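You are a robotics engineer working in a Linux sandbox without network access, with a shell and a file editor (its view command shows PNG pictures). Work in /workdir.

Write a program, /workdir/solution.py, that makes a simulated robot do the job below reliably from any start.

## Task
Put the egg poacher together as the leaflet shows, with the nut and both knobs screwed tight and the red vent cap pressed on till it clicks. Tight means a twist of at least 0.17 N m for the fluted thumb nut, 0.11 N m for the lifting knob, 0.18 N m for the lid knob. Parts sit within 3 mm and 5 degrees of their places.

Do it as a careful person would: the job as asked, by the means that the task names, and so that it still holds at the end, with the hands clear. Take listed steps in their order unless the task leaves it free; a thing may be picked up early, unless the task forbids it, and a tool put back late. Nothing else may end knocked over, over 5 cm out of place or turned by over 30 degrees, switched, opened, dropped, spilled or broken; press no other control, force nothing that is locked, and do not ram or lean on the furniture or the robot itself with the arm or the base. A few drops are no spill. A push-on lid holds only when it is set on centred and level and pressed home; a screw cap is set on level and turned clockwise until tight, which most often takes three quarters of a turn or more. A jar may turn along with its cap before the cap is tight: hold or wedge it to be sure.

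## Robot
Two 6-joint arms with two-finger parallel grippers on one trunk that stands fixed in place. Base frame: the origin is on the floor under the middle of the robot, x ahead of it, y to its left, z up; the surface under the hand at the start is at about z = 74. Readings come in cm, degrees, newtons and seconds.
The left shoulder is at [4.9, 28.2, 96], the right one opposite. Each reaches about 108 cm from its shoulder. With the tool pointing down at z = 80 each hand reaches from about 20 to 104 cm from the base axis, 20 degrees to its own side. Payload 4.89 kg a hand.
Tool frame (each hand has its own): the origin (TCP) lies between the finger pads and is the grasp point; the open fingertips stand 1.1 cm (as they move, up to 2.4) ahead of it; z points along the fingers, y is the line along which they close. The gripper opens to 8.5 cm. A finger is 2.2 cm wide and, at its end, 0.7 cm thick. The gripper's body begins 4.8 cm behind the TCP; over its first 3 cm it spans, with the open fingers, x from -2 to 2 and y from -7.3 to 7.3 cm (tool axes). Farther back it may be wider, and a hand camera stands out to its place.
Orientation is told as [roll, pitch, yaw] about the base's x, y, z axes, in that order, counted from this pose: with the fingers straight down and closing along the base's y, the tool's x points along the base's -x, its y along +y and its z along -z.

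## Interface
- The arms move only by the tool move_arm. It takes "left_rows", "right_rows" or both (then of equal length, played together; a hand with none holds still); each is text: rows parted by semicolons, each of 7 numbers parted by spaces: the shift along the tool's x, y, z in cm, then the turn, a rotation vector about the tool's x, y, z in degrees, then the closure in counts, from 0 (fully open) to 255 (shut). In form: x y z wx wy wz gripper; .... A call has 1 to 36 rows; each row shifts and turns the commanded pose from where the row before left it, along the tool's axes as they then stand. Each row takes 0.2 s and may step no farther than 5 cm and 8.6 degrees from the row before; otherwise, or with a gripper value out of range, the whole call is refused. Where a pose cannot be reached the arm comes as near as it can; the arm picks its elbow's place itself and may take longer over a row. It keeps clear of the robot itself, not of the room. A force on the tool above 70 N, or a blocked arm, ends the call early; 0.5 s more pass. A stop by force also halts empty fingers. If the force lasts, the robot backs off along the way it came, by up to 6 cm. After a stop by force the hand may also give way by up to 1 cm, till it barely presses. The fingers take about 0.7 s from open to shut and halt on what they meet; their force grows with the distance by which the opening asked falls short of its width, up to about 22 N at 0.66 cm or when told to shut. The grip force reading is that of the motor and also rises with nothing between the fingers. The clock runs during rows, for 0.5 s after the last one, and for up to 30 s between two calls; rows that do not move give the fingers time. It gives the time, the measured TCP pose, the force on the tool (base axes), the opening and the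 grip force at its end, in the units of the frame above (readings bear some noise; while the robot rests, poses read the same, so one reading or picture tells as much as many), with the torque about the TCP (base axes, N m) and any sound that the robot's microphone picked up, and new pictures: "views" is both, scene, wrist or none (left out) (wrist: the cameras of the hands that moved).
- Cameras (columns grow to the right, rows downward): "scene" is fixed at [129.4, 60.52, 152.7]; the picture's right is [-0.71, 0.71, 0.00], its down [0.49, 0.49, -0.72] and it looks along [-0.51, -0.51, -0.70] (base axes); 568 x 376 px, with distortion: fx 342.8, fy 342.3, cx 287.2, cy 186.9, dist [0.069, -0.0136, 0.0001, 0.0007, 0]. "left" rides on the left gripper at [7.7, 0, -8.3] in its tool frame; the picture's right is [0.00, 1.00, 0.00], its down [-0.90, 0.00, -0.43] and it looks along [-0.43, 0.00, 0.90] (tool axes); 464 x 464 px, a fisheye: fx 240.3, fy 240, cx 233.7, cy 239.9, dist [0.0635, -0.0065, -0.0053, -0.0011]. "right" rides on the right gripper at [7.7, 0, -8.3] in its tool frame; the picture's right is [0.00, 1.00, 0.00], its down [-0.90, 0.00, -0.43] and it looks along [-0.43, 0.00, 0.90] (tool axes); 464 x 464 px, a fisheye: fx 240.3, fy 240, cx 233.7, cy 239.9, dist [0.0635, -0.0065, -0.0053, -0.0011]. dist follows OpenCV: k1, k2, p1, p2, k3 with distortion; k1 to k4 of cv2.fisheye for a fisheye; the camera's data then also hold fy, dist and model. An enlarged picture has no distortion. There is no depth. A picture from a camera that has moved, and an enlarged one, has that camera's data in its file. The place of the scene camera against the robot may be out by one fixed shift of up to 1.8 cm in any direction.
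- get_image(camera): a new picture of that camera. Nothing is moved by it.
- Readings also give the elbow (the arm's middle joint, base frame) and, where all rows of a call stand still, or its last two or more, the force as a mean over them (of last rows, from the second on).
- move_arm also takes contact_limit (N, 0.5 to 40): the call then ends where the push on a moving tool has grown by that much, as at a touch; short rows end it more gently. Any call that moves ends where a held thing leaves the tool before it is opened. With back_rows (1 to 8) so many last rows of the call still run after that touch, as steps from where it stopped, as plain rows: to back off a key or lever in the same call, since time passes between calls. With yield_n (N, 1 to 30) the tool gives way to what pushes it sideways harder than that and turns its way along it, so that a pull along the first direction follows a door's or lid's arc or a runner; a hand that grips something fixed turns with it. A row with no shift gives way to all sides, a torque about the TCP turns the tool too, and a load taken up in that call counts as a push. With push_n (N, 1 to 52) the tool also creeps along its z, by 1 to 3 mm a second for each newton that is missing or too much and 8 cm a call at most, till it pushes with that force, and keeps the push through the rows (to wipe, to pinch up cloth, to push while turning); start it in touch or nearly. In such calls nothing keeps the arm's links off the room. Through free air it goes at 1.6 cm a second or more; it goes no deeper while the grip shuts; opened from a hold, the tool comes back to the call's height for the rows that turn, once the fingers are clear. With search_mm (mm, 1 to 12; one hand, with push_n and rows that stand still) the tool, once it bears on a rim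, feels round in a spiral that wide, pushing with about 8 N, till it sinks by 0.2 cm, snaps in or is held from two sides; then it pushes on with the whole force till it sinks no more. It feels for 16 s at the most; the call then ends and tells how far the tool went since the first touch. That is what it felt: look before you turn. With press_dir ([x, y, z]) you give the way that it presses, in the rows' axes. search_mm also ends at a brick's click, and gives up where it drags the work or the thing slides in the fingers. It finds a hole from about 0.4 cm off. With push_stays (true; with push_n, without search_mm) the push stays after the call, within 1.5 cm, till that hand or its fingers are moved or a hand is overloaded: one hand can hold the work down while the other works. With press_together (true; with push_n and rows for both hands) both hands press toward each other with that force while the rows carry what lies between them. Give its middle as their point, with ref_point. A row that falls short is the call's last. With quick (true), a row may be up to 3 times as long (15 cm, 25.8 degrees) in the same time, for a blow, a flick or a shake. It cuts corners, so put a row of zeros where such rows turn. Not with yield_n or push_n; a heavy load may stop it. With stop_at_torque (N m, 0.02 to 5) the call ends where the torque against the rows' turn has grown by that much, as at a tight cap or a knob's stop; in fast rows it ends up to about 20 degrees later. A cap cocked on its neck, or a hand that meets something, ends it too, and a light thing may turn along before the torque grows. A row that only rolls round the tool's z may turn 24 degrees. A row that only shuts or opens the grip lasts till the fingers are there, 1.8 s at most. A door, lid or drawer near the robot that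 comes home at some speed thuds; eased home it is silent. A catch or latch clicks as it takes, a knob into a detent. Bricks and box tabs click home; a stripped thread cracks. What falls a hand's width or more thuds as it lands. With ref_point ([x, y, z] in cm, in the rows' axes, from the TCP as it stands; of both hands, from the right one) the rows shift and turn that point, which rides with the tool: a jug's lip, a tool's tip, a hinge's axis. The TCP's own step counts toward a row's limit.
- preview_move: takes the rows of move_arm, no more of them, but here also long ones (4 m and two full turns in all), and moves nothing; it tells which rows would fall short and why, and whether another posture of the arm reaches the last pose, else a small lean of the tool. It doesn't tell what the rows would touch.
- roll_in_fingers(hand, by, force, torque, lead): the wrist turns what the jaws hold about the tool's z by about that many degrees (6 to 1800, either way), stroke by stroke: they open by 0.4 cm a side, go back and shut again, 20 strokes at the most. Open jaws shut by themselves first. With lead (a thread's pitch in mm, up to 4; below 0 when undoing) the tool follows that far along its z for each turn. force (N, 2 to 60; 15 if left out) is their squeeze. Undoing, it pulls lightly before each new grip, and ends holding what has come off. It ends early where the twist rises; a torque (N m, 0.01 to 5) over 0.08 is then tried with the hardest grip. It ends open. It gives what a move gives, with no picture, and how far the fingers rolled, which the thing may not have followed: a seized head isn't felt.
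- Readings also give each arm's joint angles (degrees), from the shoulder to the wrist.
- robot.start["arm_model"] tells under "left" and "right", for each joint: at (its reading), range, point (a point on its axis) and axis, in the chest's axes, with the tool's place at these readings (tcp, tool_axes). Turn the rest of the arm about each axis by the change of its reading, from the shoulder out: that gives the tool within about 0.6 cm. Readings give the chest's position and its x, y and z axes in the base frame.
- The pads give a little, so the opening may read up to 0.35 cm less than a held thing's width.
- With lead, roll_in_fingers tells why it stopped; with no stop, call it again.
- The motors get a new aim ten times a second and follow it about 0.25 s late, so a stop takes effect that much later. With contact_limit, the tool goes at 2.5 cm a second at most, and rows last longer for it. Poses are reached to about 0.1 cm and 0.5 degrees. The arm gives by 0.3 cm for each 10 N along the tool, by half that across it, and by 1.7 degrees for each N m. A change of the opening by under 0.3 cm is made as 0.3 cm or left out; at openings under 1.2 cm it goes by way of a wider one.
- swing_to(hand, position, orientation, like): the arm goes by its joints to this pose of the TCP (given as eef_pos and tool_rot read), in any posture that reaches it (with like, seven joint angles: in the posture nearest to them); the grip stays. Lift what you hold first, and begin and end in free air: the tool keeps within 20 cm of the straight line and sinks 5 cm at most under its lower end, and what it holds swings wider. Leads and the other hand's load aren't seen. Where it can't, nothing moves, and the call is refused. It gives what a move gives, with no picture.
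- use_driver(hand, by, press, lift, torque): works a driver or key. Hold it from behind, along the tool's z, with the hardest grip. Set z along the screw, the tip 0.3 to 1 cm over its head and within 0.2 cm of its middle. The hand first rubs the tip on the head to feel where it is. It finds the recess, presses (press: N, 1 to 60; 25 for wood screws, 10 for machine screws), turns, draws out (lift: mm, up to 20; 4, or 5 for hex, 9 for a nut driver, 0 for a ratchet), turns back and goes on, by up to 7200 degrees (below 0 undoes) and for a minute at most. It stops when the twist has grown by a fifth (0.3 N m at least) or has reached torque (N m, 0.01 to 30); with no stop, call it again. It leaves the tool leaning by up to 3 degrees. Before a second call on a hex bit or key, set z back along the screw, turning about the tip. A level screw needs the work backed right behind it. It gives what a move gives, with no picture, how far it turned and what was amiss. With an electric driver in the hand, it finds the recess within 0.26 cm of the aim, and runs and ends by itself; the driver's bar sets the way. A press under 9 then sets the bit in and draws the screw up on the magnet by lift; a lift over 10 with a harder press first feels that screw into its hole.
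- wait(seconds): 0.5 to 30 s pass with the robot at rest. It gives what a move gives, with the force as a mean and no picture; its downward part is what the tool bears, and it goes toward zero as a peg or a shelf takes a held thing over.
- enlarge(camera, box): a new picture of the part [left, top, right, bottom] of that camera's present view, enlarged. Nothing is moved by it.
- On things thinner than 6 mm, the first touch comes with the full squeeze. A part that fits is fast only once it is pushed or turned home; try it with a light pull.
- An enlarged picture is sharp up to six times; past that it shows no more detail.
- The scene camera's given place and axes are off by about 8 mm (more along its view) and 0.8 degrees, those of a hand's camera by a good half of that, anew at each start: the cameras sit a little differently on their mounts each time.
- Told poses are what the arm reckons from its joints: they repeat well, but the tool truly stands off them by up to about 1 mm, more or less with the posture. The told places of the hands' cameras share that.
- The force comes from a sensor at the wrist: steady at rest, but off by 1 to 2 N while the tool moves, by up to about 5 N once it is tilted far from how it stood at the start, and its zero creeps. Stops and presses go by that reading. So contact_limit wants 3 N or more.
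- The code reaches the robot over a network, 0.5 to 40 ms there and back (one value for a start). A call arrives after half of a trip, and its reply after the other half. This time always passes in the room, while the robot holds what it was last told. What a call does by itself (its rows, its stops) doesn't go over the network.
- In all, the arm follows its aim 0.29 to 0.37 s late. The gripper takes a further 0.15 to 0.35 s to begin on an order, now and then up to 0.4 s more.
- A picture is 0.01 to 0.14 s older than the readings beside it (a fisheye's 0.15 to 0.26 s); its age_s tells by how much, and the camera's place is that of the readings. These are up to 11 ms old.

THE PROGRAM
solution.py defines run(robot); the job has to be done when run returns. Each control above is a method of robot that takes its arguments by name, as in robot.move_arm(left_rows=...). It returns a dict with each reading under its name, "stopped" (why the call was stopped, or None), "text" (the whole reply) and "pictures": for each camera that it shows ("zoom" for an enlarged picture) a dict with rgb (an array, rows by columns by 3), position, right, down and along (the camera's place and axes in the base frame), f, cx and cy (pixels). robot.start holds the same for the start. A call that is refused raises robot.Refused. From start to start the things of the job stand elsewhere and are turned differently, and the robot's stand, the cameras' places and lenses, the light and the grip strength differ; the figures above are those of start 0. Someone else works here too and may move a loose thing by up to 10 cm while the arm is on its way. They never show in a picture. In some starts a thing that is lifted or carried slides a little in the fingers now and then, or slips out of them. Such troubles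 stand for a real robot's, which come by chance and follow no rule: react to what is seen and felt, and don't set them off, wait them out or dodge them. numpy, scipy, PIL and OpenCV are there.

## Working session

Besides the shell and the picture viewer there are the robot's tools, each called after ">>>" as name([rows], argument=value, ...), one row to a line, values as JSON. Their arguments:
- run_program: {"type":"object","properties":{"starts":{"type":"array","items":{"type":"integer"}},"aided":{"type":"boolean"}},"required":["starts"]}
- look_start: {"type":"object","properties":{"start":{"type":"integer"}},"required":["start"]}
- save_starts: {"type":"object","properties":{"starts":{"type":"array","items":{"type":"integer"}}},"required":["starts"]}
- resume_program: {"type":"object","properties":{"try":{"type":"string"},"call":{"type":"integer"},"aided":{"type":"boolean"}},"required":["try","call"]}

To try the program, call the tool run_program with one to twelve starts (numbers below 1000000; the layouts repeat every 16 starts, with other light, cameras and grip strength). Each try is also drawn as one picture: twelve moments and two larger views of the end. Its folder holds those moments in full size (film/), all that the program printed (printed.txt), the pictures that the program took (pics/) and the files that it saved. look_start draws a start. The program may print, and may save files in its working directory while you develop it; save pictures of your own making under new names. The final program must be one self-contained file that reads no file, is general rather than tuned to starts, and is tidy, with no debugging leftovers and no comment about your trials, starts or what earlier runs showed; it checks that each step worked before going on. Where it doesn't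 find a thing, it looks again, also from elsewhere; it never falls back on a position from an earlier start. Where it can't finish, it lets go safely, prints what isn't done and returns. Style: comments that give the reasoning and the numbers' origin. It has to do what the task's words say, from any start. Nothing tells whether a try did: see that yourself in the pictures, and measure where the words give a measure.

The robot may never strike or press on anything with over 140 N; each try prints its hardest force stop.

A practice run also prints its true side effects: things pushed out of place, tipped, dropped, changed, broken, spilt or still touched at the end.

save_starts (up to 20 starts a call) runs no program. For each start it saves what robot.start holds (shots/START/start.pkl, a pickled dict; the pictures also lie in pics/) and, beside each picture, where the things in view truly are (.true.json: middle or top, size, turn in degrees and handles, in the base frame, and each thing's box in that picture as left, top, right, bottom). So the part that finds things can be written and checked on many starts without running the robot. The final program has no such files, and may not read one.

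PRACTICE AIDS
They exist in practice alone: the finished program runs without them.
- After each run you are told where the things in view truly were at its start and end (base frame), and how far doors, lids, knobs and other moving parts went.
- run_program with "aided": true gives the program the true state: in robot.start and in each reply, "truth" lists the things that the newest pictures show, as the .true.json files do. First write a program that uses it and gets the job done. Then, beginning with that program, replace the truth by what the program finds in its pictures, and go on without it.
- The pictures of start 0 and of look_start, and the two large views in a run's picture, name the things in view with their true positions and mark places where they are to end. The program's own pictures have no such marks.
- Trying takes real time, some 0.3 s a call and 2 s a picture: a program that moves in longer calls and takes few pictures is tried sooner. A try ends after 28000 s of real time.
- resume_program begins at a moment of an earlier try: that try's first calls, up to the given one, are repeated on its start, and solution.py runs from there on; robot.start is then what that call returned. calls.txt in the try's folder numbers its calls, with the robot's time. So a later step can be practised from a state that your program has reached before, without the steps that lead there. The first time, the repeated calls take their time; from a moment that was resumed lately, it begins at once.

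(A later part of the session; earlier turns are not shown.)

```bash
cd /workdir && grep -v "^  #\|^    ev\|^hint\|^CLUES\|see settled\|^scan\|look_at_each" runs/068_start162/log.txt | awk '/^STEP 9/{exit} 1' | grep -v "^see see_seated\|^see seize\|^slid\|^hold\|^see insert\|TIGHT\|^STUD" | cut -c1-200 | head -130
```

```text
FIND PAN
see find_pan pan (84.08 -9.94 73.90 y90.3 t0.0) moved [-0.05 -0.39 0.00 0.00 0.00 2.03] share 0.81
see find_pan pan (84.10 -9.94 73.90 y90.3 t0.0) moved [-0.00 -0.02 0.00 0.00 0.00 0.05] share 0.83
SURVEY table 73.90 leaflet(64.60 -3.00 73.90 y1.0 t0.0); cup(80.53 23.64 73.90 y-162.7 t0.0); cup(107.22 12.66 73.90 y153.4 t0.0); plate(59.92 -49.58 73.90 y2.1 t0.0); vent cap(96.99 -7.07 73.90 y0.0 
STEP 0 handle call 114 t 182.2
TAKE handle (92.29 10.70 73.90 y81.4 t0.0) left lean 6 cost 0.2 width 2.45 fits True
LOWERED handle left -0.02 push 1.4 (9s)
INSPECT handle [-0.08 -0.14 0.00 0.00 0.00 1.41] -> None (6s)
STEP 1 nut call 135 t 229.1
TAKE nut (79.77 12.60 73.90 y16.0 t0.0) left lean 0 cost 0.0 width 2.45 fits True
LOWERED nut left 0.55 push 0.7 (5s)
STARTED True (10s)
SCREW
INSPECT nut [0.00 -0.04 0.00 0.00 0.00 7.59] -> None (6s)
STEP 2 trivet call 224 t 405.2
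TAKE trivet (61.08 32.85 73.90 y35.9 t0.0) left lean 12 cost 0.5 width 1.8 fits True
LOWERED trivet left 0.10 push 2.5 (13s)
INSPECT trivet [-0.18 -0.18 0.00 0.00 0.00 -0.30] -> (array([-0.17865585,  0.17631785]), 0.29960184598904505) (5s)
ADJUST
INSPECT trivet [0.05 0.00 0.00 0.00 0.00 0.05] -> None (5s)
STEP 3 plate call 257 t 465.3
TAKE plate (59.92 -49.58 73.90 y2.1 t0.0) right lean 0 cost 0.0 width 2.05 fits True
LOWERED plate left 0.05 push 1.8 (13s)
INSPECT plate [-0.06 0.02 0.00 0.00 0.00 -0.01] -> None (6s)
STEP 4 lifting knob call 281 t 511.1
TAKE lifting knob (68.67 15.51 73.90 y23.3 t0.0) right lean 0 cost 0.0 width 2.5 fits True
LOWERED lifting knob left 0.87 push -0.6 (6s)
STARTED True (14s)
SCREW
INSPECT lifting knob [-0.04 0.06 0.00 0.00 0.00 -25.88] -> (array([-0.02729486, -0.23295513]), 1.7557664730261706) (7s)
ADJUST
INSPECT lifting knob [-0.06 0.08 0.00 0.00 0.00 -25.54] -> None (6s)
STEP 5 cup call 385 t 704.6
TAKE cup (71.84 3.67 73.90 y168.3 t0.0) right lean 0 cost 0.0 width 1.8 fits True
LOWERED cup left 0.03 push 1.4 (10s)
INSPECT cup [0.01 0.02 0.00 0.00 0.00 -0.14] -> None (5s)
STEP 6 cup call 407 t 751.9
TAKE cup (80.53 23.64 73.90 y-162.7 t0.0) left lean 0 cost 0.7 width 1.8 fits True
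LOWERED cup left 0.04 push 1.2 (10s)
INSPECT cup [-0.04 -0.02 0.00 0.00 0.00 1.46] -> None (5s)
STEP 7 cup call 429 t 794.8
TAKE cup (85.82 45.64 73.90 y55.5 t0.0) left lean 0 cost 0.0 width 6.8 fits False
PUT cup (72.14 4.74 73.90 y25.5 t0.0) left lean 0
LOWERED cup left -0.02 push 0.3 (7s)
see put_down cup (72.16 4.62 73.90 y29.1 t0.0) moved [-0.02 -0.09 0.00 0.00 0.00 3.57] share 0.90
TAKE cup (72.16 4.62 73.90 y29.1 t0.0) right lean 12 cost 0.5 width 1.8 fits True
LOWERED cup left 0.06 push 0.7 (12s)
INSPECT cup [-0.12 0.04 0.00 0.00 0.00 0.60] -> None (6s)
STEP 8 cup call 466 t 874.1
TAKE cup (107.22 12.66 73.90 y153.4 t0.0) left lean 37 cost 2.0 width 1.8 fits False
TROUBLE in take : the cup is not where it was
FIND cup
EXAMINE (113.52 17.84 74.05 y-0.1 t0.1)
TROUBLE in examine : no camera can be brought there
EXAMINE (89.30 -13.53 80.30 y-17.0 t52.1)
see examine cup (95.36 -15.56 76.46 y158.1 t8.3) moved [-0.03 0.02 0.08 -0.57 0.03 155.88] share 0.04
EXAMINED 0 (95.36 -15.56 76.46 y158.1 t8.3) fallen True (21s)
EXAMINE (113.73 17.83 73.82 y3.1 t0.8)
TROUBLE in examine : no camera can be brought there
EXAMINE (93.26 -10.26 83.27 y-15.1 t119.3)
see examine cup (88.44 -9.48 79.71 y-10.8 t58.4) moved [-0.05 0.03 -0.02 0.84 -0.77 -15.68] share 0.22
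EXAMINED 0 (88.44 -9.48 79.71 y-10.8 t58.4) fallen True (22s)
EXAMINE (113.51 16.31 74.75 y7.5 t24.2)
TROUBLE in examine : no camera can be brought there
TROUBLE in find_again : the cup was not found again
FIND cup
EXAMINE (108.66 17.70 79.21 y7.2 t117.2)
TROUBLE in examine : no camera can be brought there
EXAMINE (90.69 -13.13 78.71 y-11.8 t60.1)
see examine cup (97.01 -10.26 78.44 y-31.2 t108.1) moved [-0.24 -0.12 -0.14 -0.91 -0.08 33.58] share 0.12
EXAMINED 0 (97.01 -10.26 78.44 y-31.2 t108.1) fallen True (24s)
EXAMINE (113.41 17.83 74.11 y2.1 t0.2)
TROUBLE in examine : no camera can be brought there
EXAMINE (93.67 -14.41 76.67 y-40.0 t82.9)
see examine cup (94.03 -13.12 74.90 y-97.9 t41.2) moved [-0.12 -0.11 0.00 -0.85 -0.79 -97.81] share 0.10
EXAMINED 0 (94.03 -13.12 74.90 y-97.9 t41.2) fallen True (22s)
EXAMINE (92.16 -10.33 77.67 y8.2 t60.8)
see examine cup (96.23 -9.95 77.31 y-2.1 t96.1) moved [-0.13 -0.01 -0.02 -0.07 0.70 -3.74] share 0.13
EXAMINED 0 (96.23 -9.95 77.31 y-2.1 t96.1) fallen True (23s)
EXAMINE (113.40 15.85 75.13 y17.4 t29.4)
TROUBLE in examine : no camera can be brought there
TROUBLE in find_again : the cup was not found again
FIND cup
EXAMINE (113.57 17.87 74.03 y-10.5 t0.3)
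TROUBLE in examine : no camera can be brought there
EXAMINE (113.50 17.84 74.07 y-4.2 t0.0)
TROUBLE in examine : no camera can be brought there
EXAMINE (92.47 -9.25 82.77 y-39.3 t133.1)
see examine cup (95.96 -15.24 79.08 y-74.4 t134.1) moved [-0.08 -0.05 -0.01 -0.26 1.36 -1.27] share 0.15
EXAMINED 0 (95.96 -15.24 79.08 y-74.4 t134.1) fallen True (26s)
TROUBLE in find_again : the cup was not found again
FIND cup
EXAMINE (113.62 17.86 73.97 y-8.4 t0.3)
TROUBLE in examine : no camera can be brought there
EXAMINE (88.75 -9.66 79.91 y-10.0 t58.8)
see examine cup (87.80 -13.59 75.38 y-44.9 t0.2) moved [0.00 0.00 -0.00 0.03 -0.01 -45.14] share 0.89
EXAMINED 0.9023197820331429 (87.80 -13.59 75.38 y-44.9 t0.2) fallen True (23s)
FOUND (87.80 -13.59 75.38 y-44.9 t0.2) (38s)
STAND 230 takes, cost 4.4 (81.14 -28.26 73.90 y15.1 t0.0) (7s)
TAKE cup (87.80 -13.59 75.38 y-44.9 t0.2) right lean 0 cost 0.9 width 6.8 fits False
PUT cup (81.14 -28.26 73.90 y15.1 t0.0) right lean 0
LOWERED cup left 0.06 push 1.0 (8s)
FIND PAN
see find_pan pan (83.63 -10.32 73.90 y89.2 t0.0) moved [-0.39 -0.07 0.00 0.00 0.00 1.51] share 0.85
see find_pan pan (84.06 -9.90 73.90 y89.5 t0.0) moved [0.42 -0.42 0.00 0.00 0.00 0.35] share 0.83
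FIND cup
EXAMINE (81.03 -28.10 74.04 y-16.1 t2.8)
see examine cup (81.19 -28.10 73.90 y16.0 t0.0) moved [-0.02 -0.02 0.00 0.00 0.00 0.01] share 0.75
EXAMINED 0.9285476571725666 (81.19 -28.10 73.90 y16.0 t0.0) fallen False (21s)
FOUND (81.19 -28.10 73.90 y16.0 t0.0) (25s)
STEP 8 cup call 721 t 1444.3
TAKE cup (81.19 -28.10 73.90 y16.0 t0.0) right lean 0 cost 0.0 width 1.8 fits True
LOWERED cup left 0.07 push 1.2 (11s)
INSPECT cup [0.03 0.02 0.00 0.00 0.00 -0.10] -> None (7s)
```

```bash
cd /workdir && cat src/50_plan.py
```

```text
# ----------------------------------------------------------------------------
# Planning: which hand takes a part with which grip, and by which way it goes
# ----------------------------------------------------------------------------

LEAST_ROOM = 0.12        # a grip may come this near to other things
TIP_ROOM = 0.08          # its fingertips this near to the table
WAY_ROOM = 1.5           # and an arm on its way this near
CRUISE = 7.5             # the hand crosses the table above any part that may have been moved there
BACK_OFF = 5.0           # the hand looks, and comes in, from this far behind a grip

SWEEP_GAP = 1.0          # the handle comes down this far from a part that it is to push

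# goal is the pose in which the move leaves the part.
Move = namedtuple("Move", "cost hand grip goal")
# A part is wanted in one of poses, held by one of grips; it comes there straight
# from the matching one of entries. With spins the wrist then has to screw it.
Goal = namedtuple("Goal", "poses entries grips spins costs", defaults=[False, 0.0])


def place_balls(poses, balls):
    return np.einsum("mij,kj->mki", poses[:, :3, :3], balls[:, :3]) + poses[:, None, :3, 3]


def tips_height(tools, widths):
    """The height of the lowest corner of the fingertips, shut on these widths."""
    tips = np.array([(1.1, width / 2 + 0.7, tip_ahead(width)) for width in widths])
    return tools[:, 2, 3] + tools[:, 2, 2] * tips[:, 2] - (abs(tools[:, 2, :2]) * tips[:, :2]).sum(1)


def tiltings(kind, grip, tilt):
    """The turns from upright that give a held part this tilt. A pinched part is turned about the line
    between the pads. The handle, held by its faces, can only be rolled half way off its side, before
    a finger meets the table; but from 58 degrees of tilt it falls flat by itself."""
    closing = grip.hold[:3, 1]
    if abs(closing[2]) < 0.3:
        return [turn(*(t * closing)) for t in {tilt, -tilt}]
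    askew = math.degrees(math.atan(closing[1] / closing[2]))
    return [turn(x=t + askew) for t in (tilt, -tilt) if kind is HANDLE and tilt >= 45]


class Planner:
    """Knows the table's height, the parts and the hands."""

    def __init__(self, hands, table):
        self.hands, self.table = hands, table
        self.parts = []
        self.bare = None             # a polygon that is known to be table top
        self.blocked = []            # outlines on it where nothing is to be set down
        self.random = np.random.default_rng(0)

    def the(self, kind):
        return next(part for part in self.parts if part.kind is kind)

    def supposing(self, parts):
        """A planner for a table with these parts on it."""
        other = copy.copy(self)
        other.parts = parts
        return other

    def room(self, points, radii, skip=()):
        """For each row of balls, the least room to the parts."""
        least = np.full(len(points), 9.0)
        radii = np.broadcast_to(radii, points.shape[:2])
        for part in self.parts:
            if part not in skip:
                far = np.linalg.norm(points - part.middle, axis=2) - radii
                rows, cols = np.nonzero(far < 1.5 * part.kind.shape.radius + 3)
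                np.minimum.at(least, rows, part.distance(points[rows, cols]) - radii[rows, cols])
        return least

    def arm_room(self, hand, q, opening, skip=(), load=None):
        """The least room of arm, gripper and load (balls in the tool's frame)."""
        poses, gripper = hand.arm.poses(q), hand_balls(round(opening, 1))
        links, radii = hand.arm.balls(q)
        balls = gripper if load is None else np.vstack([gripper, load])
        points, radii = np.concatenate([links, place_balls(poses, balls)], 1), np.r_[radii, balls[:, 3]]
        least = self.room(points, radii, skip)
        # Grips bring the pads close to the table on purpose; the rest keeps off it.
        height = points[..., 2] - radii - self.table
        height[:, links.shape[1]:links.shape[1] + PAD_BALLS + 20] += 1.0
        return np.minimum(least, height.min(1))

    def pose_costs(self, hand, poses, opening, skip=(), load=None):
        """Low where the hand has room and reach to spare; infinite where it can't be."""
        q, ok = hand.arm.solve(poses)
        costs = np.full(len(poses), np.inf)
        if ok.any():
            room = self.arm_room(hand, q[ok], opening, skip, load)
            elbow, roll = np.degrees(q[ok, 2]), abs(np.degrees(q[ok, 5]))
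            strain = np.maximum(25 - elbow, 0) / 15 + np.maximum(roll - 140, 0) / 25 + roll / 400
            costs[ok] = np.where(room < LEAST_ROOM, np.inf, 2 * np.maximum(1.2 - room, 0) ** 2 + strain)
        return costs

    def column_costs(self, hand, part, grips, tools, backs):
        """The cost of gripping or releasing at tools, coming from backs."""
        costs = np.zeros(len(grips))
        for opening in {g.opening for g in grips}:
            rows = np.array([g.opening == opening for g in grips])
            for share in (0.0, 1.0, 0.5):
                rows &= np.isfinite(costs)
                poses = tools[rows] + share * (backs[rows] - tools[rows])
                costs[rows] = np.maximum(costs[rows], self.pose_costs(hand, poses, opening, [part]))
        return costs

    def table_costs(self, hand, part, poses, grips):
        """The cost of each grip on the part as it lies at poses."""
        holds = np.array([g.hold for g in grips])
        poses = np.broadcast_to(poses, holds.shape)
        tools = poses @ holds
        backs = tools @ shift(z=-BACK_OFF)
        costs = self.column_costs(hand, part, grips, tools, backs)
        # The corners of the shut fingertips must clear the table,
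        costs[tips_height(tools, [g.width for g in grips]) < self.table + TIP_ROOM] = np.inf
        # the camera and the gripper's body the part itself,
        rows, bulk = np.isfinite(costs), hand_balls(FULL_OPENING)[-4:]
        own = distance_to(part.kind.body, np.eye(4), place_balls(holds[rows], bulk)) - bulk[:, 3]
        costs[rows] += np.where(own.min(1, initial=9) < 0.3, np.inf, 0)
        # and the part, as it is lifted, the things around it, unless it lies against them already.
        for share in (0.0, 0.3, 0.65, 1.0):
            rows = np.isfinite(costs)
            lifted = poses[rows] + share * (backs[rows] - tools[rows])
            room = self.room(place_balls(lifted, part.kind.balls), part.kind.balls[:, 3], [part])
            if not share:
                least = np.full(len(grips), np.nan)
                least[rows] = np.minimum(room - 0.3, 0)
            else:
                costs[rows] += np.where(room < least[rows], np.inf, 0.3 * np.maximum(0.8 - room, 0))
        # After a miss, a grip of another kind is tried.
        for missed_by, tool in part.misses:
            alike = (abs(tools - tool)[:, :3] < [0.4, 0.4, 0.4, 1.5]).all((1, 2))
            costs += 1.5 * (missed_by is hand) * alike
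        return costs + [g.cost for g in grips]

    def goal_costs(self, hand, part, grip, goal):
        """The cost of putting the part into each of the goal's poses."""
        tools = goal.poses @ grip.hold
        costs = goal.costs + self.column_costs(hand, part, [grip] * len(tools), tools, goal.entries @ grip.hold)
        if goal.spins:       # the wrist will turn clockwise from here, by strokes
            for angle in (40, 80, 120):
                rows = np.isfinite(costs)
                costs[rows] += 0.2 * self.pose_costs(hand, tools[rows] @ turn(z=angle), grip.opening, [part])
        return costs

    def direct(self, part, pose, goal, hands=None):
        """The best way to take the part from pose straight to its place, or None."""
        best, grips = Move(np.inf, None, None, None), goal.grips
        for hand in hands or self.hands:
            costs = self.table_costs(hand, part, pose, grips)
            for k in np.argsort(costs):
                if costs[k] + np.min(goal.costs) >= best.cost:
                    break
                after = self.goal_costs(hand, part, grips[k], goal)
                if costs[k] + after.min() < best.cost:
                    best = Move(costs[k] + after.min(), hand, grips[k], goal.poses[after.argmin()])
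        return best if best.hand else None

    def best_grip(self, part, poses, spins=False):
        """The hand and grip that can take a seated part through these poses."""
        goal = Goal(poses, raised(poses, BACK_OFF), [g for g in part.kind.grips if g.fits and g.cost < 0.8], spins)
        options = [(self.goal_costs(hand, part, grip, goal).max() + grip.cost + flat_gap(hand.pose, part.pose) / 50,
                    hand, grip) for hand in self.hands for grip in goal.grips]
        cost, hand, grip = min(options, key=lambda option: option[0])
        if cost == np.inf:
            raise Trouble(f"the {part.kind.name} can't be gripped where it sits")
        return hand, grip

    def ease(self, part):
        """The cost of the best grip on a part where it lies."""
        return min(self.table_costs(hand, part, part.pose, part.kind.grips).min() for hand in self.hands)

    def under_handle(self):
        """The fitted handle stands out over this piece of the table, and shuts in what lies there."""
        return apply(self.the(PAN).pose @ HANDLE_SEAT, block(-2, 19, -4, 4, 0, 0))

    def free_places(self, part, pose):
        """Spots for the part on known table top; for each the poses in twelve turns, and their room."""
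        low, cell = self.bare.min(0) - 12, 0.5

        def cells(points):
            return np.rint((points[..., :2] - low) / cell).astype(np.int32)

        ground = np.zeros(cells(self.bare.max(0) + 12)[::-1], np.uint8)
        cv2.fillConvexPoly(ground, cells(self.bare), 1)
        inside = cv2.distanceTransform(ground, cv2.DIST_L2, 5) * cell
        ground[:] = 1
        taken = [apply(other.pose, other.kind.shape.corners) for other in self.parts if other is not part]
        for corners in self.blocked + taken + [self.under_handle()]:
            cv2.fillConvexPoly(ground, cv2.convexHull(cells(corners)), 0)
        apart = cv2.distanceTransform(ground, cv2.DIST_L2, 5) * cell
        spots = np.argwhere(inside[::6, ::6] > 2)[:, ::-1] * 6 * cell + low
        centred = shift(*-part.kind.shape.middle[:2])
        turns = np.array([level(0, 0, 0, yaw_of(pose) + a) @ centred for a in range(0, 360, 30)])
        balls = part.kind.balls
        col, row = np.moveaxis(cells(place_balls(turns, balls)[None, ..., :2] + spots[:, None, None]), -1, 0)
        rooms = np.where(inside[row, col].min(2) > 0, (apart[row, col] - balls[:, 3]).min(2), 0)
        return [(spot, shift(*spot, self.table) @ turns, room) for spot, room in zip(spots, rooms) if room.max() > 1.5]

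    def set_downs(self, part, pose, places):
        """For each place in turn, the ways to move the part there from pose, the best first."""
        takes = []
        for hand in self.hands:
            costs = self.table_costs(hand, part, pose, part.kind.grips)
            takes += [(costs[k], hand, part.kind.grips[k]) for k in np.argsort(costs)[:4] if np.isfinite(costs[k])]
        turned = np.minimum(np.arange(12), 12 - np.arange(12)) / 20
        for _, poses, rooms in places if takes else []:
            free, moves = rooms > 1.5, []
            for cost, hand, grip in takes:
                costs = cost + turned[free] + self.table_costs(hand, part, poses[free], [grip] * free.sum())
                costs += np.maximum(4 - rooms[free], 0) / 3
                moves += [Move(c, hand, grip, p) for c, p in zip(costs, poses[free]) if c < np.inf]
            yield sorted(moves, key=lambda move: move.cost)

    def fitters(self, part, goal):
        """The hands that could put the part in its place at all."""
        grips = sorted(goal.grips, key=lambda g: g.cost)
        return [hand for hand in self.hands if any(self.goal_costs(hand, part, g, goal).min() < np.inf for g in grips)]

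    def detour(self, part, pose, goal, depth=2):
        """The first move of a way that sets the part down and takes it anew:
        from far off it is fetched with leaning fingers, or passed between hands."""
        hands = self.fitters(part, goal)
        here = apply(pose, part.kind.shape.middle)[:2]

        def dislike(place):
            spot, _, rooms = place
            stretch = {hand: math.dist(spot, hand.arm.shoulder[:2]) for hand in self.hands}
            # Upright fingers reach 90 cm from a shoulder; 80 leaves the elbow high.
            return (math.dist(spot, here) + 4 * max(min(stretch[hand] for hand in hands) - 80, 0)
                    + (len(hands) == 1) * max(max(stretch.values()) - 85, 0) + 5 * max(4 - rooms.max(), 0))

        if not hands:
            return None
        found, halfway = [], []
        for moves in self.set_downs(part, pose, sorted(self.free_places(part, pose), key=dislike)[:60]):
            halfway += moves[:1]
            for move in moves[:5]:
                then = self.direct(part, move.goal, goal, hands)
                if then:
                    found.append(move._replace(cost=move.cost + then.cost))
                    break
            if len(found) >= 5:
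                break
        if not found and depth > 1:
            for move in sorted(halfway, key=lambda move: move.cost)[:6]:
                then = self.detour(part, move.goal, goal, depth - 1)
                if then:
                    return move._replace(cost=move.cost + then.cost + 2)
        return min(found, key=lambda move: move.cost, default=None)

    def takes(self, part):
        """The grips that can be had on a fallen part, as moves without a goal; the best come first."""
        grips = list(part.kind.grips) if tilt_of(part.pose) < 45 else EDGEWISE_GRIPS * (part.kind is HANDLE)
        grips += fallen_grips(part.kind, part.pose) if part.kind.girth else []
        moves = [Move(cost, hand, grip, None) for hand in self.hands if grips
                 for cost, grip in zip(self.table_costs(hand, part, part.pose, grips), grips) if cost < np.inf]
        return sorted(moves, key=lambda move: move.cost)

    def uncovering(self, part):
        """By how far the pan is to be turned if a small part lies under its handle, else 0.
        25 degrees take even the bracket 5 cm away, and are less than anything may be turned."""
        pan = self.the(PAN)
        x, y, z = apply(inv(pan.pose), part.middle)
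        if part.kind.girth and pan.riders and 9 < x < 29 and abs(y) < part.kind.shape.radius + 2 and z < 4:
            around = self.supposing([other for other in self.parts if other.loose or other.kind is LEAFLET])
            for angle in math.copysign(1, y) * np.array([-25, 25, -15]):
                poses = np.array([pan.pose @ turn(z=a) @ HANDLE_SEAT for a in np.linspace(0, angle, 6)])
                if around.room(place_balls(poses, HANDLE.balls), HANDLE.balls[:, 3]).min() > 0.3:
                    return angle
        return 0

    def stand(self, part, takes):
        """The best way to set a part down near by with one of these grips, and as nearly
        upright as the hand can lean. What can't be stood up at once is laid with its
        top toward the robot, from where the next grip can do more."""
        places, around = self.free_places(part, part.pose), {}
        for hand in {move.hand for move in takes}:
            dislikes = [math.dist(spot, part.middle[:2]) / 20 + max(math.dist(spot, hand.arm.shoulder[:2]) - 78, 0) / 4
                        + max(4 - rooms.max(), 0) / 3 for spot, _, rooms in places]
            around[hand] = [(pose, dislikes[k] + max(3 - room, 0) / 3) for k in np.argsort(dislikes)[:30]
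                            for pose, room in zip(*places[k][1:]) if room > 1.5]
        for tilt in (0, 10, 25, 45, 70, 90, 120, None):
            if tilt is None:     # as it lies
                turns = [(move, shift(*-part.pose[:3, 3]) @ part.pose) for move in takes]
            else:
                turns = [(move, T) for move in takes for T in tiltings(part.kind, move.grip, tilt)]
            # The gripper's body meets the table when the fingers lean by 70 degrees.
            turns = [(move, part.kind.shape.resting(T, 0)) for move, T in turns
                     if tilt_of(T @ move.grip.hold) > 110 and around[move.hand]]
            unlike, found = {}, []
            for move, T in turns:
                tool = T @ move.grip.hold
                if tips_height(tool[None], [move.grip.width])[0] > TIP_ROOM:
                    unlike.setdefault((move.hand, *tool[2, :3].round(2)), (move, T))
            for move, T in list(unlike.values())[:16]:
                poses, costs = map(np.array, zip(*around[move.hand]))
                poses = poses @ T
                outward = (poses[:, :2, 2] * (poses[:, :2, 3] - move.hand.arm.shoulder[:2])).sum(1) / 80
                costs += move.cost + outward + self.table_costs(move.hand, part, poses, [move.grip] * len(poses))
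                found += [move._replace(cost=costs.min(), goal=poses[costs.argmin()])] * bool(costs.min() < np.inf)
            if found:
                return min(found, key=lambda move: move.cost)
        raise Trouble(f"no way was found to move the {part.kind.name}")

    def ease_alone(self, part, pose):
        """How easy a grip would be at pose with the other loose parts out of the way."""
        moved = Part(part.kind, pose)
        return self.supposing([moved] + [other for other in self.parts if not other.loose]).ease(moved)

    def sweeps(self, part):
        """The strokes with the handle that would push a part to where it is easier to grip, as a
        goal: they begin at its poses and end at its entries, and cost what the grip then would."""
        handle, ease = self.the(HANDLE), self.ease_alone(part, part.pose)
        # The handle pushes with a side, 3 cm from either end, or less surely with an end.
        faces = [(turn(z=90 * side) @ shift(-x, 1.3 * side), 0) for side in (1, -1) for x in (2.0, 13.5)]
        faces += [(shift(-16.7), 0.7), (turn(z=180) @ shift(1.1), 0.7)]
        strokes = []
        for heading, length in itertools.product(range(0, 360, 15), (6, 8.5, 11)):
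            way = level(*part.pose[:3, 3], heading)
            path = np.array([shift(*(far * way[:3, 0])) for far in np.linspace(0, length, 7)])
            moved = shift(*(length - SWEEP_GAP) * way[:3, 0]) @ part.pose
            room = self.room(place_balls(path[2:] @ part.pose, part.kind.balls), part.kind.balls[:, 3], [part, handle])
            if room.min() < 0.3 or cv2.pointPolygonTest(self.bare.astype(np.float32), moved[:2, 3], False) < 0:
                continue
            then = self.ease_alone(part, moved)
            for face, cost in faces if then < ease - 0.5 else []:
                poses = path @ way @ shift(-part.kind.shape.radius - SWEEP_GAP) @ face
                if self.room(place_balls(poses, HANDLE.balls), HANDLE.balls[:, 3], [part, handle]).min() > 0.3:
                    strokes.append((poses[0], poses[-1], then + cost))
        if strokes:
            starts, ends, costs = map(np.array, zip(*strokes))
            goal = Goal(starts, ends, [g for g in HANDLE.grips if abs(g.hold[2, 1]) < 0.01], costs=costs)
            if self.direct(handle, handle.pose, goal) or self.detour(handle, handle.pose, goal):
                return goal
        return None

    def lifted_posture(self, hand, pose, height):
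        """The posture that far above pose, drawn in toward the shoulder as need be."""
        inward = np.r_[hand.arm.shoulder[:2] - pose[:2, 3], 0]
        poses = np.array([shift(*(inward * k / np.linalg.norm(inward) + height * UP)) @ pose for k in range(0, 16)])
        q, _ = hand.arm.solve(poses)
        return q[np.argmax(q[:, 2] > math.radians(14))]

    def way(self, hand, start, goal, opening, skip=(), load=None):
        """Poses from start to goal. The arm goes by its joints, which keeps it
        within reach, and as low as the things on the table allow."""
        ends, _ = hand.arm.solve(np.array([start, goal]))
        other = next(other for other in self.hands if other is not hand)
        (theirs, radii), bulk = other.arm.balls(other.posture), hand_balls(FULL_OPENING)[-4:]
        theirs = np.vstack([theirs, apply(other.pose, bulk[:, :3]), other.pose[:3, 3]])
        radii = np.r_[radii, bulk[:, 3], 7]      # the last ball holds the open fingers

        def room(q):
            least = self.arm_room(hand, q, opening, skip, load)
            ours, our_radii = hand.arm.balls(q)
            ours = np.concatenate([ours, hand.arm.poses(q)[:, None, :3, 3]], 1)
            apart = np.linalg.norm(ours[:, :, None] - theirs, axis=3) - np.r_[our_radii, 10][:, None] - radii
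            return np.minimum(least, apart.min((1, 2)))

        def through(vias):
            knots = np.array([ends[0], *vias, ends[1]])
            poses = hand.arm.poses(knots)
            steps = [math.ceil(max(gap(a, b)[0] / 1.2, np.degrees(abs(qb - qa)).max() / 4, 1))
                     for a, b, qa, qb in zip(poses, poses[1:], knots, knots[1:])]
            return np.vstack([knots[:1]] + [np.linspace(a, b, n + 1)[1:] for a, b, n in zip(knots, knots[1:], steps)])

        def candidates():
            yield []
            for up, down in sorted(itertools.product((0, 3, 7, 12, 18, 26, 34), repeat=2), key=sum)[1:]:
                yield [self.lifted_posture(hand, start, up), self.lifted_posture(hand, goal, down)]
            for _ in range(250):
                vias = [self.lifted_posture(hand, shift(*self.random.normal(0, 7, 2)) @ pose,
                                            self.random.uniform(0, 30)) for pose in (start, goal)]
                for via in vias:
                    via[3:5] *= self.random.random()
                    via[5] = ends[0, 5] + (ends[1, 5] - ends[0, 5]) * self.random.random()
                yield vias

        def height(poses):
            balls = np.vstack([hand_balls(round(opening, 1))] + [load] * (load is not None))
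            return (place_balls(poses, balls)[..., 2] - balls[:, 3]).min(1) - self.table

        at_ends, end_heights = room(ends) - 0.1, height(np.array([start, goal])) - 0.3
        for tried, vias in enumerate(candidates()):
            q = through(vias)
            poses = hand.arm.poses(q)
            # Near a low or cramped end, what is asked for grows from what that end has.
            from_ends = [np.linalg.norm(poses[:, :3, 3] - pose[:3, 3], axis=1) for pose in (start, goal)]
            cruise = np.minimum(CRUISE, np.min([h + 0.4 * d for h, d in zip(end_heights, from_ends)], 0))
            if tried < 100 and (height(poses) < cruise).any():
                continue
            needed = np.min([a + 0.15 * np.maximum(d - 2, 0) for a, d in zip(at_ends, from_ends)], 0)
            needed = np.minimum(needed, WAY_ROOM)
            if (room(q[::4]) >= needed[::4]).all() and (room(q) >= needed).all():
                return poses
        return None
```

```bash
cd /workdir; wc -l src/*; ls runs | tail -15
```

```text
    21 src/00_head.py
    79 src/10_geom.py
   153 src/20_shape.py
   284 src/25_parts.py
   255 src/30_view.py
   200 src/35_find.py
   110 src/40_arm.py
   163 src/45_hand.py
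   397 src/50_plan.py
   412 src/60_work.py
   190 src/70_fit.py
   487 src/80_job.py
  2751 total
067_start149
067_start150
067_start151
068_start152
068_start153
068_start154
068_start155
068_start156
068_start157
068_start158
068_start159
068_start160
068_start161
068_start162
068_start163
```

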